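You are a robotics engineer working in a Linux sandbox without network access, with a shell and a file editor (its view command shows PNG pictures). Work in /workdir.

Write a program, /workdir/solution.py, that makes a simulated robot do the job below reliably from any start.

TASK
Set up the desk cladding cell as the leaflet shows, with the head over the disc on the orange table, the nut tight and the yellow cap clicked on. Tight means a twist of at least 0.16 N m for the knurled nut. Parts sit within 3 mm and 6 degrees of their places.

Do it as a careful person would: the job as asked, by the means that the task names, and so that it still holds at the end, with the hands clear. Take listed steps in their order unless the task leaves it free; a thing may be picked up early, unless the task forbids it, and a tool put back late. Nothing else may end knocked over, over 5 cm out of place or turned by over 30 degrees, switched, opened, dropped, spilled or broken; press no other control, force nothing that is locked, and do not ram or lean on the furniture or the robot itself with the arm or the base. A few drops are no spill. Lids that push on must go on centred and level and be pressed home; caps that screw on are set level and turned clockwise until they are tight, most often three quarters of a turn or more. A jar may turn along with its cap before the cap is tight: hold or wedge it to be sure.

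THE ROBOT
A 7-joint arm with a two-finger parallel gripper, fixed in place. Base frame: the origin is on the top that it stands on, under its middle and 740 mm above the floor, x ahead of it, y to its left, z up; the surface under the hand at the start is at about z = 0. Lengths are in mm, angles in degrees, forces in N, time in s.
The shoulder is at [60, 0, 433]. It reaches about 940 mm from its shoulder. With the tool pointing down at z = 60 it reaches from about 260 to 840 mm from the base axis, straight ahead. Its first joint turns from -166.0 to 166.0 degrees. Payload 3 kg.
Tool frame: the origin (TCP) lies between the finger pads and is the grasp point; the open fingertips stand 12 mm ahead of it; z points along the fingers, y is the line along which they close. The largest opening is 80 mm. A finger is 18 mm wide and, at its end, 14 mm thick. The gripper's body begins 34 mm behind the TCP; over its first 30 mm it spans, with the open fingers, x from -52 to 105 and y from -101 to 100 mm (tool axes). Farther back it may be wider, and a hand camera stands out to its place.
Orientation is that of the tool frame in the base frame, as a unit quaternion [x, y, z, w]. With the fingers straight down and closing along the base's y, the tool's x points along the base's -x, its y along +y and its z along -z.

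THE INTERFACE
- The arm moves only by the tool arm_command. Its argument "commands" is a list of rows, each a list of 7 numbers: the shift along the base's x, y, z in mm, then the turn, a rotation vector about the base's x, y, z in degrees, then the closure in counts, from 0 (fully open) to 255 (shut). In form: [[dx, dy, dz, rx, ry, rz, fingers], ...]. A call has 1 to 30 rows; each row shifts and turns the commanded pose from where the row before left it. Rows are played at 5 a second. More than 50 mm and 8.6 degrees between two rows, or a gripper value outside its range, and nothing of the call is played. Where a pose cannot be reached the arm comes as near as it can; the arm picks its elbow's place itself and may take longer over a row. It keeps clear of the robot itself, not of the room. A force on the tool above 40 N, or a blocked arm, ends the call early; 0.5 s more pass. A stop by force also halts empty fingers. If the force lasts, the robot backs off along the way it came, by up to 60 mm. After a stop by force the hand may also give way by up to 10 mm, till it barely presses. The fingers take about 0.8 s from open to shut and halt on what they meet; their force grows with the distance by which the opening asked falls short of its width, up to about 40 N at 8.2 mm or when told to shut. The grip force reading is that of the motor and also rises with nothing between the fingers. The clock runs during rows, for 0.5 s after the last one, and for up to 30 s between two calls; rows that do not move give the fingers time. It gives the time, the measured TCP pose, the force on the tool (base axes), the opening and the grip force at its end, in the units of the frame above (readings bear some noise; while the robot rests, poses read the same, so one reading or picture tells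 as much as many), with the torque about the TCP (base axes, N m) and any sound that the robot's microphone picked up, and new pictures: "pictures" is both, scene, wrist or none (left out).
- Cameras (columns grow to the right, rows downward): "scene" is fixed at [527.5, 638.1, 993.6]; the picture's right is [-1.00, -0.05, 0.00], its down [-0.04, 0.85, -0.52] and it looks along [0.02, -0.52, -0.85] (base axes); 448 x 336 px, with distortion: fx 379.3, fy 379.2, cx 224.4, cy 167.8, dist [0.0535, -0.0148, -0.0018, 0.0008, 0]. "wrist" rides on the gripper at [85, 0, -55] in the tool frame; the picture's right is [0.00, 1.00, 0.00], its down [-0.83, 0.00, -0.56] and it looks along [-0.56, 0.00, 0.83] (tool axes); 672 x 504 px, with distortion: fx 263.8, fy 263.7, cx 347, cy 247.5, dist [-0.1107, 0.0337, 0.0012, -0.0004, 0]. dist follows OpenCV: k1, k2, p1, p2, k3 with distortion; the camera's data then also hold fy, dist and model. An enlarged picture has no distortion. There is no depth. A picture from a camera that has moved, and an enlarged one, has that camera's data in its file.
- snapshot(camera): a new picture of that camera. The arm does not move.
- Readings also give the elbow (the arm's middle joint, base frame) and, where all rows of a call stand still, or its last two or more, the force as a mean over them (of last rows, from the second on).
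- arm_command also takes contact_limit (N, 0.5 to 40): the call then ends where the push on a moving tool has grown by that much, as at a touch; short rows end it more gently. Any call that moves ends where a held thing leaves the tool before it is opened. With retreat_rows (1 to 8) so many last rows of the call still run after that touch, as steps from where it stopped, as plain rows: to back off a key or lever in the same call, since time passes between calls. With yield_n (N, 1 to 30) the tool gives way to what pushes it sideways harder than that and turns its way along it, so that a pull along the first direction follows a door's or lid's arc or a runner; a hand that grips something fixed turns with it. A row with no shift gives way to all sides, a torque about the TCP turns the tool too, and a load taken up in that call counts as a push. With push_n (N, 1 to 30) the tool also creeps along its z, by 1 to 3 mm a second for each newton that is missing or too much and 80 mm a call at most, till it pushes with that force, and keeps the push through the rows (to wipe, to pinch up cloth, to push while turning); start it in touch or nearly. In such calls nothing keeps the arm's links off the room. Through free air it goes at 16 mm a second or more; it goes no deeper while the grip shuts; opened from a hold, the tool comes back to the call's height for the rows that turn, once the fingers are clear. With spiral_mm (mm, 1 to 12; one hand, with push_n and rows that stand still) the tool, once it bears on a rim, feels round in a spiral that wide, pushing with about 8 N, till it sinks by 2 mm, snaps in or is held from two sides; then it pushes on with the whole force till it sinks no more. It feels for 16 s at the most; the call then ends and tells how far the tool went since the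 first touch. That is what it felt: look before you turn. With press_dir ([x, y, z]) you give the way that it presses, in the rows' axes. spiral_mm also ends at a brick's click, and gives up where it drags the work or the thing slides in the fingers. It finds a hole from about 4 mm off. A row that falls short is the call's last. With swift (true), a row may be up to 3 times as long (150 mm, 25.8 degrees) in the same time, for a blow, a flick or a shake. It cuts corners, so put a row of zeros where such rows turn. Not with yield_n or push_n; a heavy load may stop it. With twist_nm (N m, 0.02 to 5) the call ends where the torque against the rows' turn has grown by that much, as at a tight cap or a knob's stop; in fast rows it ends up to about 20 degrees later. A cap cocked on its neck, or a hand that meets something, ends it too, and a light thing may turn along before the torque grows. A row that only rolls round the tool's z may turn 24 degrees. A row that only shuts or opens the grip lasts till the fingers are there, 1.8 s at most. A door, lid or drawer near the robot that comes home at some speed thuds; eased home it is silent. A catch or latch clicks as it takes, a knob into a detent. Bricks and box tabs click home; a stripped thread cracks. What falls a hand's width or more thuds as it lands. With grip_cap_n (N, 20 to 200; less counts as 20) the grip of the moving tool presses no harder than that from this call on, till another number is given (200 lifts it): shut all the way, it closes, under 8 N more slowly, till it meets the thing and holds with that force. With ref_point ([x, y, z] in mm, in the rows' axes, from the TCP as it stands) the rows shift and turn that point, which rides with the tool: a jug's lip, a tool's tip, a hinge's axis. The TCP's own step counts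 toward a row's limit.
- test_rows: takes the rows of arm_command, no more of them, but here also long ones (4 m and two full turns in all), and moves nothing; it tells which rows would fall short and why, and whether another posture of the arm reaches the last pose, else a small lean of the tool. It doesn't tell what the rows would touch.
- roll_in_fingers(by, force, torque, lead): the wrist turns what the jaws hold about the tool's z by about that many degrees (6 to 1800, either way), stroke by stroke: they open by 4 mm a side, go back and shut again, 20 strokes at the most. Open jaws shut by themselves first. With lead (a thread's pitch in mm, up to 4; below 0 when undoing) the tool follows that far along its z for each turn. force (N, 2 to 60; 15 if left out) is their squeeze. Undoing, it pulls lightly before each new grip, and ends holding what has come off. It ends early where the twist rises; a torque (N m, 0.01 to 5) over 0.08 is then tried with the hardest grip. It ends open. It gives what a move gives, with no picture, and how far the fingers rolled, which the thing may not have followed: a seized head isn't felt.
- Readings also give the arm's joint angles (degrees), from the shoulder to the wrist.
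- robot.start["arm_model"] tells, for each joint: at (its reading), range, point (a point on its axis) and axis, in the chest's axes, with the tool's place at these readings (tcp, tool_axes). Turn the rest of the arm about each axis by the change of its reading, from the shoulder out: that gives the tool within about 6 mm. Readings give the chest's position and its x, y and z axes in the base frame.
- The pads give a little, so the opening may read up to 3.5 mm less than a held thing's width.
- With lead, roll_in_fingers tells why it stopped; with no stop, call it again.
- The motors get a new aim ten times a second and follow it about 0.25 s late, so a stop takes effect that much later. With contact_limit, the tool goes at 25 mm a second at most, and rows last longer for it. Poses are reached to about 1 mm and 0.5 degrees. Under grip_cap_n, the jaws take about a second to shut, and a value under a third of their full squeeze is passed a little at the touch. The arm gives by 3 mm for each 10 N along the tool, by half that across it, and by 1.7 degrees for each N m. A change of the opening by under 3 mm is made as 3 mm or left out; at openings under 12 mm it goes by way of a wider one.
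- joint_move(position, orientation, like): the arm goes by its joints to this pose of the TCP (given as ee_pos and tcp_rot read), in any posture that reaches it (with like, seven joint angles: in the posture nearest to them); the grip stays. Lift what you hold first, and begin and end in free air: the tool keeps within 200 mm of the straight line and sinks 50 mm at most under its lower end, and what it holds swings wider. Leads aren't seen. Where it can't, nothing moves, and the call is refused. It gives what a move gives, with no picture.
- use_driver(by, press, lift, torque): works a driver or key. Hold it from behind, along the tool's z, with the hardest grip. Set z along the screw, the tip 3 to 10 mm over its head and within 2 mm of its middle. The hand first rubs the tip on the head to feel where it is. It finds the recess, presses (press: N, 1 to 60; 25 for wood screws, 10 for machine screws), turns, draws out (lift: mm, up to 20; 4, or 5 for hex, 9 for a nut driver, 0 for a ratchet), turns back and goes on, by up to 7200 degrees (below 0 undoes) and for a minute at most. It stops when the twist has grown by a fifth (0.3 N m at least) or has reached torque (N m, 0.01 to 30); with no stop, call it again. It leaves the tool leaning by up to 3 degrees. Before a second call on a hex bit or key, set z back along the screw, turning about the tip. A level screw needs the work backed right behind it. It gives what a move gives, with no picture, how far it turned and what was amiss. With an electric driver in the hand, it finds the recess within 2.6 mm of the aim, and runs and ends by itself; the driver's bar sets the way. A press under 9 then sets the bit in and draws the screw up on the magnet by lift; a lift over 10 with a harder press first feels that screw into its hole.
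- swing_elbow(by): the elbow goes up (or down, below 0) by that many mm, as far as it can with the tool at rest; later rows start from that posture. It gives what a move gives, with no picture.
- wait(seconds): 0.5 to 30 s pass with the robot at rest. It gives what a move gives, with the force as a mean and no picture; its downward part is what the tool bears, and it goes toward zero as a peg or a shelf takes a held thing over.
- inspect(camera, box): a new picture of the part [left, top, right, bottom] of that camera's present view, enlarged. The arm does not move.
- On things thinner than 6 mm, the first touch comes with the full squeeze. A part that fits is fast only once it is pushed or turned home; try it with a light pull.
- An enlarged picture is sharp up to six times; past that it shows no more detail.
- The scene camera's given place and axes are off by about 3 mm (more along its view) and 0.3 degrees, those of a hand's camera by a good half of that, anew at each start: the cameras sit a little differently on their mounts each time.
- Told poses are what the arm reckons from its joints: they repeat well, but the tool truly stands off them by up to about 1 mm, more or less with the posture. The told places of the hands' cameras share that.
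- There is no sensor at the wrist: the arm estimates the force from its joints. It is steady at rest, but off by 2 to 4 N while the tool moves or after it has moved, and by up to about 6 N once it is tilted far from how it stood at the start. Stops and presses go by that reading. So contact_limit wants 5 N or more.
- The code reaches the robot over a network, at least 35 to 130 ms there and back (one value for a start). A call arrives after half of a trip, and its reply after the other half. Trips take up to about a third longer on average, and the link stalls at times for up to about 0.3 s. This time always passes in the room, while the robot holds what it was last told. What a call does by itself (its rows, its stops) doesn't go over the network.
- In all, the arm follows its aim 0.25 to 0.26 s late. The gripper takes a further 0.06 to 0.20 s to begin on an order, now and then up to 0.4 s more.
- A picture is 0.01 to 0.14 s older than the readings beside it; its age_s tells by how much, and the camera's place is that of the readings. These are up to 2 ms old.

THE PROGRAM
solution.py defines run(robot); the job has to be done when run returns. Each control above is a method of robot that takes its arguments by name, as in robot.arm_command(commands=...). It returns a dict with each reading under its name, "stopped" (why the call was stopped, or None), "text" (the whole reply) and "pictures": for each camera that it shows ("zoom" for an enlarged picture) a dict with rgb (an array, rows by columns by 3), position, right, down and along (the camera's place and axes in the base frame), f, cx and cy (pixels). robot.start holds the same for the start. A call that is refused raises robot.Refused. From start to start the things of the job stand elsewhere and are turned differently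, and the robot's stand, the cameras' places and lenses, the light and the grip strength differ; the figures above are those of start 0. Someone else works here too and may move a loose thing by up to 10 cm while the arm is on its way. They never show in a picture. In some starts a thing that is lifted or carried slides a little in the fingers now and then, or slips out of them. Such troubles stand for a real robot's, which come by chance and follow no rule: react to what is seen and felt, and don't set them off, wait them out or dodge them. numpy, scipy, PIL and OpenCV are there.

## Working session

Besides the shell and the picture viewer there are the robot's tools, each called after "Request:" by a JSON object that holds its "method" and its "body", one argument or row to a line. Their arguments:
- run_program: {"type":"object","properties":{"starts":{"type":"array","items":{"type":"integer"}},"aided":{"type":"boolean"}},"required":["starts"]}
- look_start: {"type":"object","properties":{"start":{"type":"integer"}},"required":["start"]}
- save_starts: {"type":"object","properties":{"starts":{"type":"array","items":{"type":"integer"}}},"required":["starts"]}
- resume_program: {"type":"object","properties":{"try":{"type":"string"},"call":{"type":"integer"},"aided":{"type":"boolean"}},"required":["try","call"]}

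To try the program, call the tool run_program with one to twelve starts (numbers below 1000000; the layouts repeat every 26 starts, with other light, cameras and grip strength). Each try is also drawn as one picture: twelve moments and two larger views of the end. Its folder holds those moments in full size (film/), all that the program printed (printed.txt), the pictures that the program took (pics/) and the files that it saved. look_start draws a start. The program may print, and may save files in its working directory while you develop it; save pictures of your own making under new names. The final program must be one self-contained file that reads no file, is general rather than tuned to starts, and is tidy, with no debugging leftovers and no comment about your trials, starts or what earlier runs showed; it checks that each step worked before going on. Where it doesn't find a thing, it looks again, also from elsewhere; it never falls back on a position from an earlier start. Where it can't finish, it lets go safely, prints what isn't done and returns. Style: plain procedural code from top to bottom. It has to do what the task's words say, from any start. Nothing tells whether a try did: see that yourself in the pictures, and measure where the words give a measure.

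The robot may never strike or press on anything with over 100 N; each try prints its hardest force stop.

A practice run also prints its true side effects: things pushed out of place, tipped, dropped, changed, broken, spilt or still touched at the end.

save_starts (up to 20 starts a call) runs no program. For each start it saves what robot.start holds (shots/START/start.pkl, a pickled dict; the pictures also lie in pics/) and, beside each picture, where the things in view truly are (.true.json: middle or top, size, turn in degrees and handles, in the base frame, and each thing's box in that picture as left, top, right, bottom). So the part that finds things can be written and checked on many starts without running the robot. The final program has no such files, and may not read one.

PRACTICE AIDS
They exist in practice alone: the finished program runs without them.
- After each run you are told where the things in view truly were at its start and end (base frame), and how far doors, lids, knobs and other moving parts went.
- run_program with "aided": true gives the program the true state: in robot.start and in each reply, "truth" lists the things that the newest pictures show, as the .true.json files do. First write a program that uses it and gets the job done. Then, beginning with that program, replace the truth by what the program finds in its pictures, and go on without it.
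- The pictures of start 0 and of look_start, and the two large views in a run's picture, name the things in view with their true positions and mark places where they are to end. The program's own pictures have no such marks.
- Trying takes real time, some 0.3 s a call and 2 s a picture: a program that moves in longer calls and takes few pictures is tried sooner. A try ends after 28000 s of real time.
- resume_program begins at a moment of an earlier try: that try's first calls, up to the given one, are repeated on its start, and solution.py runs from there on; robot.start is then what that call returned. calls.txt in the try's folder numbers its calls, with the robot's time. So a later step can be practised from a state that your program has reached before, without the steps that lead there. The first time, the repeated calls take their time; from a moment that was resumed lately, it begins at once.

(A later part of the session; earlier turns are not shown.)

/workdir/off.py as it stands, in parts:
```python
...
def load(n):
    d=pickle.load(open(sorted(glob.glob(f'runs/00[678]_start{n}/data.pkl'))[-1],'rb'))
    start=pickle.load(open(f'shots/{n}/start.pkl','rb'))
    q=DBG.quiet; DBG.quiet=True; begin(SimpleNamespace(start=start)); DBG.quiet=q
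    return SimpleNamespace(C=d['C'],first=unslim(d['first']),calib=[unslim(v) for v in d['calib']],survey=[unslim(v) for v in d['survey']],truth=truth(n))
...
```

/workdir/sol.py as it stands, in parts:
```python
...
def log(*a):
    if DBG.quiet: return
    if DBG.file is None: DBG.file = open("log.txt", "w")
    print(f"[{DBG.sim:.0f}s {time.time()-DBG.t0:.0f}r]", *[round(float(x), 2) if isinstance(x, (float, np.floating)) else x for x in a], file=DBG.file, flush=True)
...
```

```bash
cd /workdir && cat src/70_handling.py src/80_job.py
```

```text
# ---------------------------------------------------------------- measuring close up

def outline(name, T):
    return apply(T, skin(SHAPES[name], 12))


def mismatch(name, T, other):
    """How far apart a part's middle is in two poses, and by how much it is turned."""
    centre = middle(SHAPES[name])
    return np.linalg.norm(apply(T, centre) - apply(other, centre)), np.linalg.norm(rotation_between(alike(name, T, other), other))


def sits_on(name, seat):
    shift, tilt = mismatch(name, S.things[name], seat_pose(seat))
    log("seated", name, shift, tilt, dbg_true(name, S.things[name]))  #DBG
    return shift < 3 and tilt < (3 if name in SHEETS else 5)


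def update(name, T):
    """Notes a thing's pose. What is fixed to it or sits on it goes along."""
    change, group = T @ np.linalg.inv(S.things[name]), list(FIXED) if name in FIXED else [name]
    for other, seat in S.seated.items():
        group += [other] * (seat.host in group)
    for other in group:
        S.things[other] = change @ S.things[other]


def levelled(T, centre):
    """The pose set upright by a turn about a point."""
    return pose(centre, swing(T[:3, 2], Z)) @ pose(-centre) @ T


def forget(name):
    S.things.pop(name, None)
    S.seated.pop(name, None)


def measure_host(seat, views):
    """Refines the pose of the thing that a seat is on."""
    guess, lean = S.things[seat.host], 1
    if seat.host in FIXED:
        guess, lean = lifted(guess, -guess[2, 3]), 0.3
    result = fit(seat.host, guess, views, [4, 4, 0.7, lean, lean, 2], 4)
    log("host", seat.host, "share", result.share, "moved", (result.T @ seat.at)[:3, 3] - seat_pose(seat)[:3, 3], rotation_between(S.things[seat.host], result.T))  #DBG
    if result.share > 0.3:
        update(seat.host, levelled(result.T, apply(result.T @ seat.at, Z * seat.depth)))


def measure_held(views):
    """Refines how the held part sits in the fingers, where it may have slid and turned."""
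    name, before, tool = S.held, S.in_hand, views[0].tool

    def refined(guess):
        return fit(name, guess, views, [2, 0.3, 1.5, 0.3, 2, 0.3], 3, tool[:3, :3], 0.05)

    results = [refined(tool @ before)]
    if name in SHEETS or min(results[0].share, results[0].newest) < 0.55:
        leans = np.arange(-20, 21) * min(60 / radius(SHAPES[name]), 1.5)
        spans = np.arange(-7.5, 8, 1.5), 0, np.arange(-7.5, 13, 1.5), 0, leans, 0
        results += map(refined, scan(name, tool @ before, views, tool @ pose(PAD * Z), spans))
    result = max(results, key=lambda other: other.share + 0.04 * (other is results[0]))
    S.in_hand = np.linalg.inv(tool) @ result.T
    log("held", name, "share", result.share, len(results), "moved", apply(S.in_hand, middle(SHAPES[name])) - apply(before, middle(SHAPES[name])), rotation_between(before, S.in_hand), "first", results[0].share, results[0].newest, dbg_true(name, result.T))  #DBG
    views[0].in_front[name] = SHAPES[name], result.T
    if max(mismatch(name, S.in_hand, before)) > 4:
        raise Trouble(f"the {name} has slid in the fingers")


def measure_part(name, views):
    """Adds a close view of a part and refines its pose; a part that is not there is forgotten."""
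    before = S.things[name]
    views.append(close_up(outline(name, before), 12))
    doubt = [0.15, 3, 0.1, 1.5, 0.03, 1] if name in SHEETS else [5, 5, 1.5, 1.5, 1.5, 3]
    result = fit(name, before, views, doubt, 5, before[:3, :3] if name in SHEETS else np.eye(3))
    if result.newest < 0.45 and name not in SHEETS:
        results = [fit(name, lifted(before, rise), views[-1:], [10, 10, 5, 3, 3, 8], 12) for rise in (0, 6, -6)]
        result = max(result, *results, key=lambda other: other.newest)
    log("part", name, "share", result.share, result.newest, "moved", apply(result.T, middle(SHAPES[name])) - apply(before, middle(SHAPES[name])), rotation_between(before, result.T))  #DBG
    if result.newest < (0.2 if name in SHEETS else 0.35):
        forget(name)
        raise Trouble(f"the {name} is not where it was")
    S.things[name] = result.T


# ---------------------------------------------------------------- taking and putting

def come_over(tool, joints):
    travel(tool, inverse(tool[None], joints[None])[0][0], height_map())


def feel_down(tool, force):
    """Goes slowly to a pose till something pushes back."""
    return play(steps_between(S.aim, tool, 1.5), contact_limit=force)


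def take(move):
    name, planned = move.name, S.things[move.name]

    def tool(height):
        return lifted(S.things[name] @ move.source.stance @ move.hold, height)

    askew = 25 * abs(tool(0)[2, 1])
    set_jaws(move.width + JAW_ROOM + askew)
    come_over(tool(70), move.source.joints)
    views = []
    for height in 30, 0:
        measure_part(name, views)
        if max(mismatch(name, S.things[name], planned)) > 5:
            raise Trouble(f"the {name} lies a little differently")
        play(steps_between(S.aim, tool(height), 25), contact_limit=9)
        if max(off_by(tool(height))) > 2.5:
            raise Trouble(f"something is in the way of the fingers at the {name}")
    set_jaws(0)
    log("grip", name, move.width, S.opening, S.force)  #DBG
    if not -4.5 < S.opening - move.width < 2 + askew or S.opening < 1.5:
        set_jaws(move.width + JAW_ROOM + askew)
        forget(name)
        raise Trouble(f"the fingers did not get hold of the {name}")
    miss = np.linalg.inv(S.tool) @ tool(0)
    S.in_hand = nudge(np.append(miss[:3, 3], rotation_between(pose(), miss)) * [1, 0, 1, 0, 1, 0]) @ np.linalg.inv(move.hold)
    S.held, S.held_width, S.grasp = name, min(S.opening, move.width), move.grasp
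    S.seated.pop(name, None)
    line(lifted(S.aim, move.source.seat.depth + 20), stride=12)


def let_go():
    S.things[S.held], S.held = S.tool @ S.in_hand, None
    set_jaws(S.held_width + JAW_ROOM + 1)
    play(steps_between(S.aim, lifted(S.aim, 60), 15))
    S.aim = S.tool


def line_up(end):
    """Measures the held part and its seat from two heights, and steers the part down to just over the seat's mouth."""
    def stand(height):
        return lifted(seat_pose(end.seat) @ end.stance, end.seat.depth + height)

    come_over(stand(50) @ np.linalg.inv(S.in_hand), end.joints)
    views, trim = [], np.zeros(3)
    for height in 12, 8:
        both = np.concatenate([outline(S.held, S.tool @ S.in_hand), outline(S.held, stand(0))])
        views.append(close_up(both, 22))
        from_afar = close_up(both, 12, "scene")
        if end.seat.host:
            measure_host(end.seat, views)
            register([from_afar], end.seat.host, 1.5)
        measure_held([views[-1], from_afar])
        line(stand(height) @ np.linalg.inv(S.in_hand), stride=12, contact_limit=9)
    for before, height in (8, 5), (5, 2.5):
        trim += (stand(before) - S.tool @ S.in_hand)[:3, 3] * [0.8, 0.8, 0]
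        line(pose(trim) @ stand(height) @ np.linalg.inv(S.in_hand))
    log("   steer", (stand(2.5) - S.tool @ S.in_hand)[:3, 3], trim)  #DBG
    return trim + (stand(2.5) - S.tool @ S.in_hand)[:3, 3] * [0.8, 0.8, 0]


def corner_first(end, trim):
    """Dips one lower corner of a sheet into its slot, slides it to the slot's end, and lets the other corner in."""
    ground, points, ways = height_map(), np.concatenate([skin(HAND, 7), skin(fingers(S.opening), 3)]), []
    for tilt, side in product((5, 3.5, 2), (1, -1)):
        stages = (-4, 2.5 + 1.5 * tilt, tilt), (-4, 0, tilt), (3.5, 0, tilt), (3.5, max(-6, end.drop - end.seat.depth), 0)
        stands = np.array([pose([side * along, 0, end.seat.depth + rise], turn(Y, side * lean)) for along, rise, lean in stages])
        tools = pose(trim) @ seat_pose(end.seat) @ stands @ end.stance @ np.linalg.inv(S.in_hand)
        if inverse(tools, np.tile(S.joints, (len(tools), 1)))[1].all():
            ways.append((min(headroom(ground.tight, tools, points).min(), 3) + tilt / 3
                         + np.clip(headroom(ground.wide, tools, points).min(), 0, 8) / 20, tools))
    log("   corner", [round(float(way[0]), 1) for way in ways])  #DBG
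    if ways:
        tools = max(ways, key=lambda way: way[0])[1]
        line(tools[0], stride=8)
        for first, last in zip(tools, tools[1:]):
            feel_down(last @ np.linalg.inv(first) @ S.aim, 8)


def lower(end):
    """Lowers the held part into its seat, and feels for the hole if it catches on the rim."""
    trim, sheet = line_up(end), S.held in SHEETS
    goal = lifted(seat_pose(end.seat) @ end.stance, end.drop + LAST_BIT.get(S.held, 0) * (end.seat is SEATS[S.held]))

    def caught():
        log("short", (S.tool @ S.in_hand - goal)[:3, 3], S.force)  #DBG
        allowed = 0.56 * (end.seat.depth - end.drop) if sheet else max(min(0.55 * end.seat.depth, 4.5), end.drop)
        return end.seat.host and (S.tool @ S.in_hand - goal)[2, 3] > allowed

    if sheet:
        corner_first(end, trim)
    feel_down(pose(trim - Z * (2 if end.drop == 0 else 0)) @ goal @ np.linalg.inv(S.in_hand), 7)
    if not sheet and caught():
        play([np.zeros(6)] * 5, push_n=10, spiral_mm=3, press_dir=[0, 0, -1])
    check_arrival(S.tool, {"stopped": None})
    if caught():
        raise Trouble(f"the {S.held} does not go in")


def ease_off():
    """Takes back the part of the last move that only pressed."""
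    play(steps_between(S.aim, pose(Z * (S.tool - S.aim)[2, 3]) @ S.aim, 5))


def roll(degrees, torque):
    reply = note(S.robot.roll_in_fingers(by=degrees, force=30, torque=torque, lead=1.25))
    S.aim, S.closure = S.tool, closure_for(S.opening)
    return reply["stopped"]


def tighten_nut():
    """Turns the nut down till the twist is past what makes it tight, and then a little harder if the grip allows."""
    for _ in range(6):
        stop = roll(1800, 0.21)
        if stop:
            break
    tight = "torque asked for" in str(stop)
    if tight:
        roll(90, 0.3)
    return tight


def click_cap():
    """Presses harder step by step, as the arm gives about 3 mm for 10 N, till the cap is heard to snap on."""
    for _ in range(8):
        if "snap" in S.heard or (S.tool - S.aim)[2, 3] > 9 or play([[0, 0, -1, 0, 0, 0]] * 2)["stopped"]:
            break
    return "snap" in S.heard


def look_at_seat(name, seat):
    """Looks from a little way off whether a part is in a seat or on its rim, and tells how well the best pose fits."""
    place, sheet = seat_pose(seat), name in SHEETS
    look_down(place[:3, 3], max(place[2, 3] + 250, 380), height_map(), place[:3, 1] if sheet else None)
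    views = [close_up(outline(name, place), 25, camera) for camera in ("wrist", "scene")]
    if sheet:
        measure_host(seat, views[:1])
    register(views[1:], seat.host, 1.5)
    place, heights = seat_pose(seat), np.arange(0, seat.depth + 3, 2)
    if sheet:
        spans = np.arange(-14, 15, 2), 0, heights, np.arange(-6, 6.1, 1), np.arange(-6, 6.1, 1), 0
    else:
        spans = np.arange(-6, 7, 1.5), np.arange(-6, 7, 1.5), heights, 0, 0, 0
    results = [fit(name, guess, views, [3, 3, 2, 1.5, 1.5, 1.5], 3) for guess in [place] + scan(name, place, views, place, spans)]
    best = max(results, key=lambda result: result.share + 0.02 * (result is results[0]))
    log("at seat", name, seat.host, [round(float(r.share), 2) for r in results], apply(np.linalg.inv(seat_pose(seat)) @ best.T, middle(SHAPES[name])) - middle(SHAPES[name]), rotation_between(pose(), np.linalg.inv(seat_pose(seat)) @ best.T))  #DBG
    if best.share > 0.45 and (sheet or colour_fits(name, best.T, views[:1])):
        S.things[name] = best.T
    else:
        forget(name)


def put(end):
    name, seat, fasten = S.held, end.seat, {"nut": tighten_nut, "cap": click_cap}.get(S.held)
    S.heard = ""
    lower(end)
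    if fasten and seat.host:
        if not fasten():
            raise Trouble(f"the {name} does not get fast")
        S.seated[name] = seat
    ease_off()
    if name in TOWARD_POST and seat.host:
        play([[*S.things["cell"][:3, 0] * TOWARD_POST[name], 0, 0, 0]])
    let_go()
    if seat.host:
        S.things[name] = alike(name, seat_pose(seat), S.things[name])
    if name in SHEETS:
        look_at_seat(name, seat)
    elif name not in S.seated:
        measure_part(name, [])
    if seat.host:
        if name not in S.things or not sits_on(name, seat):
            raise Trouble(f"the {name} does not sit right")
        S.seated[name] = seat


def push(name):
    stroke = plan_push(name)
    if not stroke:
        forget(name)
        raise Trouble(f"there is no way to take the {name}")
    start, end, joints, opening = stroke
    set_jaws(opening)
    come_over(lifted(start, 70), joints)
    before = S.things[name]
    measure_part(name, [])
    shift = pose((S.things[name] - before)[:3, 3] * [1, 1, 0])
    line(shift @ start, contact_limit=9)
    forget(name)
    line(shift @ end, contact_limit=12)
    line(pose(8 * unit((start - end)[:3, 3])) @ S.aim, lifted(S.aim, 70))


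# ---------------------------------------------------------------- looking round

def look_for_cell():
    ground = height_map(floor=270)
    spots = [orange_spot(view) for view in S.cameras.values()] + [np.array([550, y, 0]) for y in (0, 300, -300)]
    for spot in spots:
        if spot is not None:
            look_down(spot, 480, ground)
            found = find_cell(make_view(S.robot.snapshot(camera="wrist")["pictures"]["wrist"], "wrist"))
            if found:
                return levelled(found.T, found.T[:3, 3])
    raise Trouble("the cell is nowhere to be seen")


def calibrate_camera():
    """Looks at the cell from four sides; that tells how the camera sits on the hand, and where the cell is."""
    ground, cell = height_map(), S.things["cell"]
    tools = np.array([pose([*cell[:2, 3], 300], turn(Z, yaw) @ DOWN) for yaw in range(0, 360, 15)])
    joints, effort = postures(tools, ground)
    first = np.argmin(effort + 3 * np.abs(joints[:, 6] + np.pi))
    travel(tools[first], joints[first], ground)
    views = []
    for quarter in range(4):
        if quarter:
            by_joints(S.aim @ pose(rotation=turn(Z, 90)), S.joints + np.eye(7)[6] * np.pi / 2)
        views.append(close_up(outline("cell", cell)))
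    result = fit("cell", cell, views, [20, 20, 0.3, 0.3, 0.3, 5], 12, mount_doubt=2.5)
    log("calibration", result.share, result.mount_error, (S.mount @ nudge(result.mount_error))[:3, 3])  #DBG
    S.mount_error = result.mount_error
    update("cell", levelled(lifted(result.T, -result.T[2, 3]), result.T[:3, 3] * [1, 1, 0]))


def tour_of_desk():
    """Takes the hand's camera over each part of the desk in turn."""
    ground = height_map(floor=100)
    for x, y in (80, -20), (80, 200), (80, 420), (-170, 420), (-170, 200), (-170, -20):
        yield look_down(apply(S.things["cell"], [x, y, 0]), 480, ground)


def look_closer(name, T):
    """The fits of a part that hold in two near views, from above and from one side."""
    spot, views = apply(T, middle(SHAPES[name])), []
    for face in None, unit((spot - S.shoulder) * [1, 1, 0]):
        look_down(spot, 380, height_map(floor=100), face)
        views.append(close_up(spot[None], 80))
    return [result for result in search(name, views, spot, 70, FLOORS) if result.share > 0.47]


def find_parts(views, spot, spread, floors):
    """Checks the loose parts against the views, and searches round a spot for those that are not in their places."""
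    for name in LOOSE:
        if name in S.things and name not in S.seated:
            result = fit(name, S.things[name], views, [3, 3, 0.5, 0.5, 0.5, 3], 4, slack=0.7)
            log("   check", name, result.share, result.surplus)  #DBG
            if result.share < 0.35 and result.surplus < -10:
                forget(name)
    for name in "arm", "body", "nozzle", "cap", "nut", "lens", "disc", "block", "collar":
        tried = []
        for guess in [] if name in S.things else search(name, views, spot, spread, floors):
            if name not in S.things and len(tried) < 2 and all(mismatch(name, guess.T, T)[0] > 35 for T in tried):
                tried.append(guess.T)
                with suppress(Trouble):
                    for found in [guess] if is_plain(guess) and len(views) > 1 else look_closer(name, guess.T)[:1]:
                        S.things[name] = found.T
                        log("found", name, apply(found.T, middle(SHAPES[name])), round(angle(found.T[:3, 2], Z)), found.share, found.surplus, "guess", guess.share, dbg_true(name, found.T))  #DBG
                log("phantom", name, apply(guess.T, middle(SHAPES[name])), guess.share) if name not in S.things else 0  #DBG


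def survey():
    cell = look_for_cell()
    S.things.update({name: cell for name in FIXED}, leaflet=cell @ pose([170, 320, 0], turn(Y, 27)))
    for name, seat in zip(["guard"] + PANELS, IN_RACK):
        S.things[name], S.seated[name] = seat_pose(seat), seat
    calibrate_camera()
    views, from_afar = zip(*[(overview(), close_up(outline("cell", S.things["cell"]), 25, "scene")) for _ in tour_of_desk()])
    from_afar = sorted(from_afar, key=lambda view: len(edges_in_view(view, "plate", S.things["plate"])[0]))[-2:]
    for doubt in 7, 3:
        register(from_afar, "plate", doubt)
    S.cameras["scene"].T = from_afar[0].T
    del S.things["leaflet"]
    S.things["leaflet"] = find_leaflet(views)
    find_parts(views, apply(S.things["cell"], [-20, 190, 0]), 432, FLOORS[:1])
    dump("things", S.things)  #DBG


def look_again(name):
    """Finds a part anew: first round where the hand is, then all over the desk."""
    spot = S.tool[:3, 3] * [1, 1, 0]
    for seat in [SEATS[name]] + (IN_RACK if name in SHEETS else [IN_TUBE] * (name == "nozzle")):
        near = seat.host in S.things and np.linalg.norm((seat_pose(seat)[:3, 3] - spot)[:2]) < 90
        if near and name not in S.things and not any(other is seat for other in S.seated.values()):
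            look_at_seat(name, seat)
            if name in S.things and sits_on(name, seat) and name not in LAST_BIT:
                S.seated[name] = seat
    others = apply(S.things["cell"], list(product((-220, 0, 220), range(-440, 700, 220), [0])))
    others = others[np.abs(np.linalg.norm((others - S.shoulder)[:, :2], axis=1) - 530) < 330]
    for spot in [spot, *sorted(others, key=lambda other: np.linalg.norm(other - spot))]:
        if name in LOOSE and name not in S.things:
            with suppress(Trouble):
                look_down(spot, 450, height_map(floor=100))
                find_parts([overview()], spot, 220, FLOORS)
    if name not in S.things:
        raise Trouble(f"the {name} is nowhere to be seen")


# ---------------------------------------------------------------- the job

def back_off():
    """After a mishap: takes the hand up, and notes whether it is empty."""
    play(steps_between(S.tool, lifted(S.tool, np.clip(330 - S.tool[2, 3], 0, 80)), 15))
    if S.held and (S.closure < 255 or S.opening < max(1.5, S.held_width - 12)):
        forget(S.held)
        S.held = None
    if S.held:
        S.held_width = min(S.held_width, S.opening)


def set_aside(name):
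    bring(name, stopovers(name, height_map([name]))[0], False)


def make_way(name, seat):
    """Takes away a neighbour that keeps the hand from a part, or else pushes the part into the open."""
    for other in LOOSE:
        near = other in S.things and np.linalg.norm((S.things[other] - S.things[name])[:3, 3]) < 170
        if near and other != name and other not in S.seated and plan(name, seat, without=[other]):
            return set_aside(other)
    push(name)


def bring(name, seat, may_clear=True):
    """Brings a part to a seat, by way of stopovers if need be, and tries again after mishaps."""
    doubts = np.zeros(len(grasps(name)[0]))
    for _ in range(12):
        if name not in S.things:
            look_again(name)
        if S.seated.get(name) is seat:
            return
        move = plan(name, seat, doubts)
        if S.held and not move:
            break
        try:
            if not move:
                make_way(name, seat) if may_clear else push(name)
                continue
            if not S.held:
                take(move)
            put(move.target)
            if move.target.seat is seat:
                return
        except Trouble as trouble:
            log("TROUBLE", trouble)  #DBG
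            back_off()
            if move and name in S.things:
                doubts[move.grasp] += 2.5
    raise Trouble(f"the {name} could not be put in its place")


def withdraw():
    """Sets down what is still held, and takes the hand up, clear of everything."""
    if S.held:
        with suppress(Trouble):
            set_aside(S.held)
    with suppress(Trouble):
        if S.held:
            feel_down(lifted(S.aim, -S.aim[2, 3]), 7)
            let_go()
    with suppress(Trouble):
        look_down(S.things.get("cell", S.tool)[:3, 3], 480, height_map())


def run(robot):
    begin(robot)
    try:
        survey()
        for name in LOOSE + PANELS[:2]:
            if name == "arm":
                for other in filter(hemmed_in_later, LOOSE[4:]):
                    with suppress(Trouble):
                        set_aside(other)
            bring(name, SEATS[name])
        bring("guard", IN_RACK[1])
        for name in "panel 3", "guard":
            bring(name, SEATS[name])
    except Trouble as trouble:
        print("Gave up:", trouble)
    withdraw()
    dbg_final()  #DBG
    left = [name for name in SEATS if S.seated.get(name) is not SEATS[name]]
    print("Not done: " + ", ".join(left) if left else "The cell is set up.")
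```

```bash
cd /workdir && for d in runs/021_start*; do echo $d; grep -h FINAL $d/log.txt; done; ls runs | tail -20; ls runs/021_start2 | head -20; cat runs/021_start2/printed.txt | tail -20
```

```text
runs/021_start10
[889s 1392r] FINAL disc [-0.2 -0.4  0.2] tilt 0; block [-0.2 -0.4  0.2] tilt 0; collar [-0.3 -0.4  0.2] tilt 1; arm [-0.2 -0.4 -0.8] tilt 1; nut [-0.3 -0.6  0.7] tilt 0; nozzle [-0.2  0.6 -1.8] tilt 1; body [-1.3 -0.4 -1.8] tilt 1; lens [-1.3 -1.4 -1.8] tilt 1; cap [-1.2 -2.4 -0.8] tilt 1; panel 1 [-0.2 -1.5  0.7] tilt 0; panel 2 [ 0.7 -0.4  0.7] tilt 0; panel 3 [-0.2 -0.3  0.7] tilt 0; guard [-0.1 -0.4  0.2] tilt 0
runs/021_start11
[964s 1413r] FINAL disc [-0.5  0.  -0.3] tilt 0; block [ 0.4 -0.7 -0.3] tilt 0; collar [ 0.2  0.9 -0.3] tilt 1; arm [ 0.4  0.5 -1.3] tilt 1; nut [0.1 1.  0.2] tilt 0; nozzle [ 0.5  0.  -2.3] tilt 1; body [-0.4  1.1 -2.3] tilt 1; lens [-0.4  2.1 -2.3] tilt 1; cap [-1.5  2.  -1.3] tilt 1; panel 1 [0.4 0.6 0.2] tilt 0; panel 2 [1.1 1.1 0.2] tilt 0; panel 3 [-0.3  0.3  0.2] tilt 0; guard [-1.  -0.2 -0.3] tilt 0
runs/021_start13
[1113s 1866r] FINAL disc [ 1.2 -0.6 -0. ] tilt 0; block [ 0.  -0.6 -0. ] tilt 0; collar [ 0.2  0.2 -0. ] tilt 1; arm [ 0.2 -0.7 -1. ] tilt 1; nut [ 0.  -0.8  0.5] tilt 0; nozzle [ 1.2  0.4 -2. ] tilt 1; body [ 0.2  0.5 -2. ] tilt 1; lens [ 0.2  0.5 -2. ] tilt 1; cap [-0.8  0.4 -1. ] tilt 1; panel 1 [-0.7 -0.7  0.5] tilt 0; panel 2 [-2.9 -0.9  0.5] tilt 3; panel 3 [-1.1 -0.7  0.5] tilt 0; guard [ 0.1 -0.4 -0. ] tilt 0
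runs/021_start14
runs/021_start2
[852s 1323r] FINAL disc [1.1 0.  0.3] tilt 0; block [0.1 0.1 0.3] tilt 0; collar [-0.  -1.   0.3] tilt 1; arm [ 0.   0.  -0.7] tilt 1; nut [-0.   0.2  0.8] tilt 0; nozzle [ 1.1 -1.  -1.7] tilt 1; body [ 1.2  0.  -1.7] tilt 1; lens [ 1.2  0.  -1.7] tilt 1; cap [ 1.1  1.  -0.7] tilt 1; panel 1 [ 0.  -0.   0.8] tilt 0; panel 2 [1.  0.1 0.8] tilt 0; panel 3 [0.  0.2 0.8] tilt 0; guard [-0.9  0.1  0.3] tilt 0
runs/021_start3
[879s 1355r] FINAL disc [ 0.  -0.9 -0.1] tilt 0; block [ 0.   0.3 -0.1] tilt 0; collar [-0.2  0.1 -0.1] tilt 1; arm [-0.1  0.1 -1.1] tilt 1; nut [-0.2  0.2  0.4] tilt 0; nozzle [ 1.  -0.9 -2.1] tilt 1; body [ 1.1  0.1 -2.1] tilt 1; lens [ 2.1  1.1 -2.1] tilt 1; cap [ 2.   1.1 -1.1] tilt 1; panel 1 [-0.  -0.1  0.4] tilt 0; panel 2 [-1.3  0.2  0.4] tilt 0; panel 3 [-0.   1.4  0.4] tilt 0; guard [ 1.2 -0.8 -0.1] tilt 0
runs/021_start6
runs/021_start9
[1091s 1586r] FINAL disc [ 0.4 -0.8  0. ] tilt 0; block [ 0.  -0.8  0. ] tilt 0; collar [-0.6 -1.1  0. ] tilt 1; arm [ 0.4 -0.9 -1. ] tilt 1; nut [ 0.2 -1.1  0.5] tilt 0; nozzle [ 1.4 -0.8 -2. ] tilt 1; body [ 0.4 -0.7 -2. ] tilt 1; lens [-0.6 -0.6 -2. ] tilt 1; cap [-0.6 -0.8 -1. ] tilt 1; panel 1 [ 0.7 -0.9  0.5] tilt 0; panel 2 [ 0.2 -0.3  0.5] tilt 0; panel 3 [-1.3 -0.9  0.5] tilt 0; guard [0.2 0.6 0. ] tilt 0
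017_start5
017_start8
018_start8
019_start1
019_start12
019_start13
019_start19
019_start4
019_start5
019_start7
019_start8
020_start13
021_start10
021_start11
021_start13
021_start14
021_start2
021_start3
021_start6
021_start9
calls.txt
film
film.png
log.txt
pics
printed.txt
solution.py
things.pkl
view001.pkl
view002.pkl
view003.pkl
view004.pkl
view005.pkl
view006.pkl
view007.pkl
view008.pkl
view009.pkl
view010.pkl
view011.pkl
view012.pkl
The cell is set up.
```

```bash
cd /workdir && for s in 2 10 11; do echo == $s; python3 lg.py runs/021_start$s 'host (arm|nozzle|body|lens)|part (arm|nut|nozzle|body|lens|cap)|seated (arm|nut|nozzle|body|lens|cap)|truth (head|noz|body|lens|dust)' | cut -c1-170 | tail -60; done
```

```text
== 2
== 10
== 11
```

```bash
cd /workdir && cat lg.py; for s in 2 10; do echo == $s; grep -E 'host (arm|nozzle|body|lens)|seated (arm|nut|nozzle|body|lens|cap)|truth .*(arm|nozzle|body|lens|dust)' runs/021_start$s/log.txt | cut -c1-150 | tail -60; done
```

```text
import sys,re,glob,signal
signal.signal(signal.SIGPIPE,signal.SIG_DFL)
# usage: lg.py RUN[/] [pattern] [-v] [t0:t1]
args=[a for a in sys.argv[1:] if a!='-v' and not re.fullmatch(r'\d+:\d+',a)]
span=[tuple(map(int,a.split(':'))) for a in sys.argv[1:] if re.fullmatch(r'\d+:\d+',a)] or [(0,1e9)]
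run=args[0]; pat=args[1] if len(args)>1 else '.'
for f in sorted(glob.glob(f'/workdir/runs/{run}/log.txt') or glob.glob(f'/workdir/runs/{run}*/log.txt')):
    print('==',f.split('/')[-2])
    for l in open(f):
        l=re.sub(r'\s+',' ',l.strip()); l=re.sub(r'^\[(\d+)s \d+r\]',r'\1',l).replace('[ ','[').replace(' ]',']')
        m=re.match(r'\d+',l)
        if not m or not span[0][0]<=int(m[0])<=span[0][1] or 'view offset' in l: continue
        l=l.replace('the force on the tool changed by as much as was asked','TOUCH').split('; the commanded')[0].replace(', ',' ')
        if re.match(r'\d+ \. ',l):
            m=re.search(r' q \[.*?\] ?(.*)',l)
            if '-v' not in sys.argv:
                if not m[1] or 'TOUCH' in m[1] and 'heard' not in m[1]: continue
                l=l.split(' F ')[0]+' '+m[1]
        elif re.match(r'\d+ (cand|truth|travel|view|steer|cell)',l) and '-v' not in sys.argv and pat=='.': continue
        if re.search(pat,l): print(l[:200])
== 2
[176s 336r]       truth head arm [692.0, -130.0, 51.0] yaw 156.0 tilt 0
[179s 342r]       truth head arm [514.0, -298.0, 159.0] yaw 168.0 tilt 0
[181s 346r]       truth head arm [288.0, -328.0, 220.0] yaw 180.0 tilt 0
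[184s 355r]       truth head arm [288.0, -328.0, 182.0] yaw 180.0 tilt 0
[186s 362r]       truth head arm [289.0, -329.0, 178.0] yaw 180.0 tilt 0
[187s 364r]       truth head arm [287.0, -328.0, 175.0] yaw 180.0 tilt 0
[188s 365r]       truth head arm [288.0, -328.0, 172.0] yaw 180.0 tilt 0
[194s 376r]       truth head arm [288.0, -328.0, 133.0] yaw 180.0 tilt 0
[195s 377r]       truth head arm [288.0, -328.0, 135.0] yaw 180.0 tilt 0
[196s 379r]       truth head arm [288.0, -328.0, 132.0] yaw -180.0 tilt 2
[197s 383r] seated arm 1.58 1.84 TRUE-EST [ 0.3 -0.5  0.2] tilt 2/1.8
[394s 639r] seated nut 0.04 0.0 TRUE-EST [0.3 0.5 0. ] tilt 0/0.0
[410s 659r]       truth powder nozzle [498.0, -250.0, 83.0] yaw 4.0 tilt 0
[412s 661r]       truth powder nozzle [288.0, -289.0, 236.0] yaw 36.0 tilt 2
[412s 663r] host arm share 0.71 moved [-0.28  1.24  0.56] [ 0.62  1.12 -0.44]
[415s 666r]       truth powder nozzle [289.0, -288.0, 198.0] yaw 35.0 tilt 0
[415s 667r] host arm share 0.72 moved [-0.88 -0.68  0.11] [-0.09  0.67 -0.27]
[417s 669r]       truth powder nozzle [289.0, -288.0, 194.0] yaw 35.0 tilt 0
[418s 670r]       truth powder nozzle [289.0, -288.0, 191.0] yaw 35.0 tilt 0
[418s 670r]       truth powder nozzle [289.0, -288.0, 189.0] yaw 35.0 tilt 0
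[425s 676r]       truth powder nozzle [289.0, -288.0, 144.0] yaw 35.0 tilt 0
[431s 683r]       truth powder nozzle [289.0, -289.0, 112.0] yaw 35.0 tilt 1
[434s 688r] seated nozzle 1.05 1.19 TRUE-EST [-0.4 -1.1  1.3] tilt 1/1.2
[451s 707r]       truth head body [565.0, -487.0, 64.0] yaw -104.0 tilt 0
[454s 711r]       truth head body [445.0, -425.0, 184.0] yaw -90.0 tilt 0
[456s 713r]       truth head body [288.0, -287.0, 229.0] yaw -77.0 tilt 1
[456s 715r] host nozzle share 0.35 moved [ 0.32 -0.66 -0.15] [0.2  0.24 0.01]
[459s 720r]       truth head body [289.0, -288.0, 190.0] yaw -77.0 tilt 0
[459s 722r] host nozzle share 0.51 moved [ 0.29 -0.53 -0.36] [ 0.2  -0.02 -0.  ]
[461s 725r]       truth head body [289.0, -289.0, 186.0] yaw -77.0 tilt 0
[462s 726r]       truth head body [290.0, -288.0, 183.0] yaw -77.0 tilt 1
[463s 727r]       truth head body [289.0, -289.0, 181.0] yaw -77.0 tilt 0
[466s 731r]       truth head body [289.0, -289.0, 169.0] yaw -77.0 tilt 0
[470s 741r] seated body 1.3 1.22 TRUE-EST [ 0.6 -0.1  0.3] tilt 1/1.2
[487s 758r]       truth lens barrel [437.0, -319.0, 61.0] yaw -7.0 tilt 0
[488s 760r]       truth lens barrel [436.0, -318.0, 107.0] yaw -7.0 tilt 0
[489s 761r]       truth lens barrel [436.0, -318.0, 152.0] yaw -7.0 tilt 0
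[491s 764r]       truth lens barrel [288.0, -287.0, 264.0] yaw 26.0 tilt 1
[491s 767r] host body share 0.65 moved [ 0.18  0.07 -0.57] [-0.07  0.42 -0.04]
[494s 771r]       truth lens barrel [288.0, -287.0, 225.0] yaw 26.0 tilt 1
[494s 774r] host body share 0.64 moved [-0.08 -0.11  0.11] [-1.08  0.3  -0.01]
[496s 779r]       truth lens barrel [288.0, -287.0, 221.0] yaw 26.0 tilt 1
[497s 780r]       truth lens barrel [288.0, -287.0, 218.0] yaw 26.0 tilt 1
[498s 782r]       truth lens barrel [289.0, -287.0, 216.0] yaw 26.0 tilt 1
[501s 787r]       truth lens barrel [289.0, -288.0, 204.0] yaw 26.0 tilt 1
[503s 794r]       truth head body [288.0, -289.0, 169.0] yaw -77.0 tilt 1
[503s 794r]       truth lens barrel [288.0, -289.0, 205.0] yaw 26.0 tilt 1
[504s 796r]       truth head body [289.0, -288.0, 168.0] yaw -77.0 tilt 1
[506s 798r] seated lens 1.03 1.26 TRUE-EST [ 0.1 -0.5 -0. ] tilt 1/1.3
[519s 817r]       truth yellow dust cap [550.0, -158.0, 48.0] yaw 143.0 tilt 0
[521s 820r]       truth yellow dust cap [441.0, -265.0, 196.0] yaw 154.0 tilt 1
[523s 822r]       truth yellow dust cap [288.0, -288.0, 284.0] yaw 163.0 tilt 2
[523s 824r] host lens share 0.7 moved [ 0.17 -0.01 -0.33] [-0.32 -0.04  0.01]
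[525s 828r]       truth yellow dust cap [289.0, -288.0, 246.0] yaw 163.0 tilt 1
[525s 830r] host lens share 0.71 moved [ 0.05 -0.21  0.12] [-1.44 -0.04  0.01]
[527s 832r]       truth yellow dust cap [289.0, -288.0, 242.0] yaw 163.0 tilt 1
[528s 833r]       truth yellow dust cap [289.0, -288.0, 240.0] yaw 163.0 tilt 1
[529s 835r]       truth yellow dust cap [290.0, -288.0, 237.0] yaw 163.0 tilt 1
[531s 840r]       truth yellow dust cap [288.0, -288.0, 227.0] yaw 163.0 tilt 1
[536s 853r] seated cap 0.0 0.0 TRUE-EST [0.8 0.1 1.2] tilt 1/0.0
== 10
[188s 363r]       truth head arm [511.0, 328.0, 181.0] yaw 0.0 tilt 0
[190s 369r]       truth head arm [512.0, 328.0, 178.0] yaw 0.0 tilt 0
[190s 371r]       truth head arm [512.0, 328.0, 175.0] yaw 0.0 tilt 0
[191s 373r]       truth head arm [512.0, 328.0, 172.0] yaw 0.0 tilt 0
[198s 384r]       truth head arm [512.0, 328.0, 133.0] yaw 0.0 tilt 0
[200s 389r]       truth head arm [512.0, 328.0, 132.0] yaw 0.0 tilt 2
[201s 393r] seated arm 1.51 1.72 TRUE-EST [-0.1 -0.5  0.6] tilt 2/1.7
[417s 669r] seated nut 0.3 0.0 TRUE-EST [-0.7  0.1  0.8] tilt 0/0.0
[435s 687r]       truth powder nozzle [392.0, 180.0, 82.0] yaw -87.0 tilt 0
[437s 691r]       truth powder nozzle [512.0, 289.0, 325.0] yaw -75.0 tilt 1
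[438s 692r]       truth powder nozzle [512.0, 289.0, 280.0] yaw -75.0 tilt 1
[439s 694r]       truth powder nozzle [512.0, 288.0, 236.0] yaw -75.0 tilt 1
[439s 695r] host arm share 0.71 moved [-1.73 -0.36 -0.07] [ 0.01  0.37 -1.26]
[442s 699r]       truth powder nozzle [511.0, 288.0, 197.0] yaw -76.0 tilt 0
[442s 701r] host arm share 0.69 moved [-0.89  0.56 -0.05] [0.3  0.73 0.77]
[444s 704r]       truth powder nozzle [511.0, 288.0, 193.0] yaw -76.0 tilt 0
[445s 705r]       truth powder nozzle [511.0, 288.0, 190.0] yaw -76.0 tilt 0
[446s 706r]       truth powder nozzle [511.0, 288.0, 188.0] yaw -76.0 tilt 0
[452s 714r]       truth powder nozzle [511.0, 288.0, 142.0] yaw -76.0 tilt 0
[458s 721r]       truth powder nozzle [511.0, 288.0, 112.0] yaw -76.0 tilt 0
[462s 728r] seated nozzle 0.84 1.01 TRUE-EST [-0.8  1.4  2.4] tilt 1/1.0
[478s 746r]       truth head body [68.0, 336.0, 64.0] yaw 99.0 tilt 0
[479s 748r]       truth head body [68.0, 336.0, 110.0] yaw 99.0 tilt 0
[482s 752r]       truth head body [275.0, 384.0, 152.0] yaw 75.0 tilt 2
[483s 755r]       truth head body [509.0, 287.0, 228.0] yaw 49.0 tilt 2
[483s 757r] host nozzle share 0.48 moved [ 0.11 -0.4  -0.  ] [ 0.34 -0.13  0.03]
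[487s 765r]       truth head body [511.0, 288.0, 190.0] yaw 49.0 tilt 1
[487s 768r] host nozzle share 0.51 moved [0.1  0.1  0.03] [ 0.7  -0.02  0.  ]
[490s 773r]       truth head body [511.0, 288.0, 187.0] yaw 49.0 tilt 1
[491s 774r]       truth head body [511.0, 288.0, 183.0] yaw 49.0 tilt 1
[492s 776r]       truth head body [512.0, 287.0, 181.0] yaw 49.0 tilt 1
[494s 782r]       truth head body [511.0, 289.0, 169.0] yaw 49.0 tilt 1
[499s 792r] seated body 1.1 1.1 TRUE-EST [ 0.3 -0.2  0.8] tilt 1/1.1
[515s 814r]       truth lens barrel [477.0, 142.0, 62.0] yaw -113.0 tilt 0
[516s 816r]       truth lens barrel [477.0, 142.0, 107.0] yaw -113.0 tilt 0
[517s 817r]       truth lens barrel [477.0, 142.0, 151.0] yaw -113.0 tilt 0
[518s 818r]       truth lens barrel [477.0, 142.0, 196.0] yaw -113.0 tilt 0
[520s 821r]       truth lens barrel [511.0, 288.0, 264.0] yaw -142.0 tilt 1
[520s 823r] host body share 0.66 moved [ 0.43  0.23 -0.27] [ 0.8   0.04 -0.03]
[523s 827r]       truth lens barrel [510.0, 288.0, 225.0] yaw -143.0 tilt 0
[523s 829r] host body share 0.62 moved [-0.3   0.13  0.05] [1.49 0.34 0.03]
[525s 831r]       truth lens barrel [511.0, 288.0, 222.0] yaw -143.0 tilt 1
[525s 833r]       truth lens barrel [511.0, 288.0, 219.0] yaw -143.0 tilt 1
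[526s 834r]       truth lens barrel [511.0, 289.0, 216.0] yaw -143.0 tilt 1
[529s 838r]       truth lens barrel [512.0, 289.0, 205.0] yaw -143.0 tilt 0
[530s 842r]       truth head body [511.0, 289.0, 169.0] yaw 49.0 tilt 1
[533s 846r] seated lens 0.66 0.82 TRUE-EST [-0.  -0.2  0.5] tilt 1/0.8
[548s 862r]       truth yellow dust cap [252.0, 234.0, 48.0] yaw -37.0 tilt 0
[549s 864r]       truth yellow dust cap [252.0, 234.0, 93.0] yaw -37.0 tilt 0
[550s 865r]       truth yellow dust cap [252.0, 234.0, 138.0] yaw -37.0 tilt 0
[552s 869r]       truth yellow dust cap [512.0, 288.0, 285.0] yaw -102.0 tilt 1
[552s 871r] host lens share 0.71 moved [ 0.28  0.06 -0.2 ] [ 0.66 -0.35 -0.02]
[555s 875r]       truth yellow dust cap [512.0, 288.0, 247.0] yaw -102.0 tilt 0
[555s 878r] host lens share 0.68 moved [-0.13  0.14 -0.03] [ 0.85 -0.15 -0.  ]
[557s 880r]       truth yellow dust cap [512.0, 288.0, 243.0] yaw -102.0 tilt 0
[558s 881r]       truth yellow dust cap [511.0, 287.0, 239.0] yaw -102.0 tilt 0
[558s 882r]       truth yellow dust cap [512.0, 288.0, 237.0] yaw -102.0 tilt 0
[561s 886r]       truth yellow dust cap [511.0, 287.0, 227.0] yaw -102.0 tilt 0
[565s 896r]       truth yellow dust cap [511.0, 286.0, 226.0] yaw -102.0 tilt 1
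[566s 897r] seated cap 0.0 0.0 TRUE-EST [-0.3 -1.8  1.7] tilt 1/0.0
```

```bash
cd /workdir && ls shots/2 shots/2/pics; python3 - <<'E'
import json,glob
f=glob.glob('/workdir/shots/2/pics/*scene*.true.json')[0]
d=json.load(open(f))
print(type(d), d.keys() if isinstance(d,dict) else len(d))
for t in (d if isinstance(d,list) else d.get('things',[])):
    print({k:v for k,v in t.items() if k not in('box',)})
E
```

```text
shots/2:
pics
start.pkl

shots/2/pics:
000_scene.json
000_scene.png
000_scene.true.json
000_wrist.json
000_wrist.png
000_wrist.true.json
<class 'dict'> dict_keys(['time_s', 'things'])
{'name': 'workpiece disc', 'centre': [402.0, -166.0, 9.0], 'size': [56.0, 56.0, 18.0], 'yaw': -6.0, 'tilt': 0, 'foot_top_z': [0.0, 18.0]}
{'name': 'small die block', 'centre': [574.0, -287.0, 12.0], 'size': [44.0, 56.0, 24.0], 'yaw': 97.0, 'tilt': 0, 'foot_top_z': [0.0, 24.0]}
{'name': 'height collar', 'centre': [693.0, -389.0, 11.0], 'size': [34.0, 34.0, 22.0], 'yaw': -151.0, 'tilt': 0, 'foot_top_z': [0.0, 22.0]}
{'name': 'head arm', 'centre': [692.0, -130.0, 11.0], 'size': [44.0, 124.0, 22.0], 'yaw': 156.0, 'tilt': 0, 'foot_top_z': [0.0, 22.0]}
{'name': 'powder nozzle', 'centre': [498.0, -250.0, 43.0], 'size': [42.0, 42.0, 86.0], 'yaw': 4.0, 'tilt': 0, 'foot_top_z': [0.0, 86.0]}
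{'name': 'head body', 'centre': [565.0, -487.0, 24.0], 'size': [44.0, 44.0, 48.0], 'yaw': -104.0, 'tilt': 0, 'foot_top_z': [0.0, 48.0]}
{'name': 'lens barrel', 'centre': [437.0, -319.0, 22.0], 'size': [36.0, 36.0, 44.0], 'yaw': -7.0, 'tilt': 0, 'foot_top_z': [0.0, 44.0]}
{'name': 'green screen panel', 'centre': [-33.0, -325.0, 69.0], 'size': [170.0, 4.0, 125.0], 'yaw': -90.0, 'tilt': 0, 'foot_top_z': [6.0, 131.0]}
{'name': 'green screen panel', 'centre': [-89.0, -325.0, 69.0], 'size': [170.0, 4.0, 125.0], 'yaw': -90.0, 'tilt': 0, 'foot_top_z': [6.0, 131.0]}
{'name': 'green screen panel', 'centre': [23.0, -325.0, 69.0], 'size': [170.0, 4.0, 125.0], 'yaw': -90.0, 'tilt': 0, 'foot_top_z': [6.0, 131.0]}
{'name': 'gold spatter guard', 'centre': [79.0, -325.0, 32.0], 'size': [170.0, 4.0, 52.0], 'yaw': -90.0, 'tilt': 0, 'foot_top_z': [6.0, 58.0]}
{'name': 'knurled nut', 'centre': [648.0, -251.0, 8.0], 'size': [28.0, 28.0, 15.0], 'yaw': 144.0, 'tilt': 0, 'foot_top_z': [0.0, 15.0]}
{'name': 'yellow dust cap', 'centre': [550.0, -158.0, 8.0], 'size': [19.0, 19.0, 16.0], 'yaw': 143.0, 'tilt': 0, 'foot_top_z': [0.0, 16.0]}
```

```bash
cd /workdir && cat > t32.py <<'E'
import glob,pickle,re,sys,numpy as np
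np.set_printoptions(precision=1,suppress=True,linewidth=200)
rows={}
for d in sorted(sum((glob.glob(f'/workdir/runs/{p}') for p in sys.argv[1:]),[])):
    try: L=[l for l in open(d+'/log.txt') if 'FINAL' in l]
    except OSError: continue
    if not L: continue
    v=sorted(glob.glob(d+'/view*.pkl'))[-1]
    cell=pickle.load(open(v,'rb'))['things']['cell']
    e={}
    for m in re.finditer(r'(disc|block|collar|arm|nut|nozzle|body|lens|cap|panel \d|guard) \[([^\]]*)\] tilt (\d+)',L[0]):
        e[m[1]]=cell[:3,:3].T@np.array(m[2].split(),float)
    if not all(k in e and np.linalg.norm(e[k])<6 for k in ('nut','collar','arm','nozzle','body','lens','cap')): continue
    ref=np.mean([e[k] for k in ('nut','collar','block','disc') if k in e],0); ref[2]=e['collar'][2]
    print(d.split('/')[-1].ljust(12),*[f"{k} {e[k]-ref} {np.linalg.norm(e[k]-ref):.1f}" for k in ('nozzle','body','lens','cap')])
    for k in e: rows.setdefault(k,[]).append(e[k]-ref)
for k,v in rows.items(): print(k,np.median(v,0),np.mean(v,0),np.std(v,0))
E
python3 t32.py '017*' '019*' '021*'
```

```text
017_start0   nozzle [-0.2 -0.1 -2. ] 2.0 body [-1.  -0.8 -2. ] 2.4 lens [-1.6 -1.4 -2. ] 2.9 cap [-3.  -1.5 -1. ] 3.5
017_start5   nozzle [ 1.1  0.  -1. ] 1.5 body [-1.   0.1 -1. ] 1.4 lens [-2.   0.1 -2. ] 2.8 cap [-1.9 -0.  -1. ] 2.2
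017_start8   nozzle [ 0.7  0.  -2. ] 2.1 body [-0.   0.9 -2. ] 2.2 lens [-0.7  0.2 -2. ] 2.1 cap [-1.4  0.7 -1. ] 1.9
019_start12  nozzle [ 0.3 -0.7 -2. ] 2.1 body [-0.4  0.1 -2. ] 2.0 lens [-1.1 -0.6 -2. ] 2.4 cap [-2.6 -0.7 -1. ] 2.8
019_start19  nozzle [ 0.9  0.8 -2. ] 2.4 body [-0.1  0.9 -2. ] 2.2 lens [-1.1  0.9 -2. ] 2.4 cap [-1.1  0.8 -1. ] 1.7
019_start4   nozzle [-0.3  0.8 -2. ] 2.2 body [-1.3  0.9 -2. ] 2.5 lens [-1.3  0.9 -2. ] 2.5 cap [-2.3  0.8 -1. ] 2.6
019_start5   nozzle [ 0.8  0.3 -2. ] 2.2 body [-0.2  0.4 -2. ] 2.0 lens [-1.2  0.4 -2. ] 2.4 cap [-1.2  0.3 -1. ] 1.6
019_start7   nozzle [ 0.  -0.8 -2. ] 2.2 body [-2.  -0.8 -2. ] 2.9 lens [-3.  -0.7 -2. ] 3.6 cap [-3.  -0.9 -1. ] 3.3
021_start10  nozzle [ 1.  -0.1 -2. ] 2.3 body [ 0.1  1.  -2. ] 2.3 lens [-0.9  1.1 -2. ] 2.5 cap [-1.9  1.  -1. ] 2.4
021_start11  nozzle [ 0.5  0.1 -2. ] 2.1 body [-0.9  0.2 -2. ] 2.2 lens [-1.6  0.9 -2. ] 2.7 cap [-2.3  0.1 -1. ] 2.5
021_start13  nozzle [ 0.9  0.8 -2. ] 2.3 body [-0.1  1.  -2. ] 2.2 lens [-0.1  1.  -2. ] 2.2 cap [-1.1  0.9 -1. ] 1.7
021_start2   nozzle [ 0.8  0.8 -2. ] 2.3 body [-0.2  0.9 -2. ] 2.2 lens [-0.2  0.9 -2. ] 2.2 cap [-1.2  0.8 -1. ] 1.7
021_start3   nozzle [ 0.8  1.1 -2. ] 2.4 body [-0.2  1.2 -2. ] 2.3 lens [-1.2  2.2 -2. ] 3.2 cap [-1.2  2.1 -1. ] 2.6
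021_start9   nozzle [ 1.4  0.1 -2. ] 2.4 body [ 0.4  0.2 -2. ] 2.1 lens [-0.6  0.4 -2. ] 2.1 cap [-0.6  0.2 -1. ] 1.2
disc [ 0. -0. -0.] [ 0.1 -0.1 -0. ] [0.5 0.4 0. ]
block [ 0.1 -0.   0. ] [ 0.2 -0.   0. ] [0.4 0.2 0. ]
collar [-0.1  0.   0. ] [-0.  0.  0.] [0.3 0.3 0. ]
arm [-0.1 -0.  -1. ] [-0.1  0.  -1. ] [0.2 0.4 0. ]
nut [-0.2  0.   0.5] [-0.2  0.   0.5] [0.2 0.3 0. ]
nozzle [ 0.8  0.1 -2. ] [ 0.6  0.2 -1.9] [0.5 0.6 0.3]
body [-0.2  0.6 -2. ] [-0.5  0.5 -1.9] [0.6 0.6 0.3]
lens [-1.1  0.6 -2. ] [-1.2  0.4 -2. ] [0.7 0.9 0. ]
cap [-1.7  0.5 -1. ] [-1.8  0.3 -1. ] [0.7 0.9 0. ]
panel 1 [-0.3 -0.1  0.5] [  1.7 -47.3   0.7] [  6.2 116.1   2. ]
panel 2 [-0.2 -0.1  0.5] [-19.1 -24.9   0.7] [36.6 86.6  2. ]
panel 3 [ 0.1 -0.1  0.5] [  3.2 -30.1   0.1] [ 6.8 58.9  0.8]
guard [ 0.1 -0.2 -0. ] [ 24.2 -36.4  -0.4] [46.6 70.2  0.8]
```

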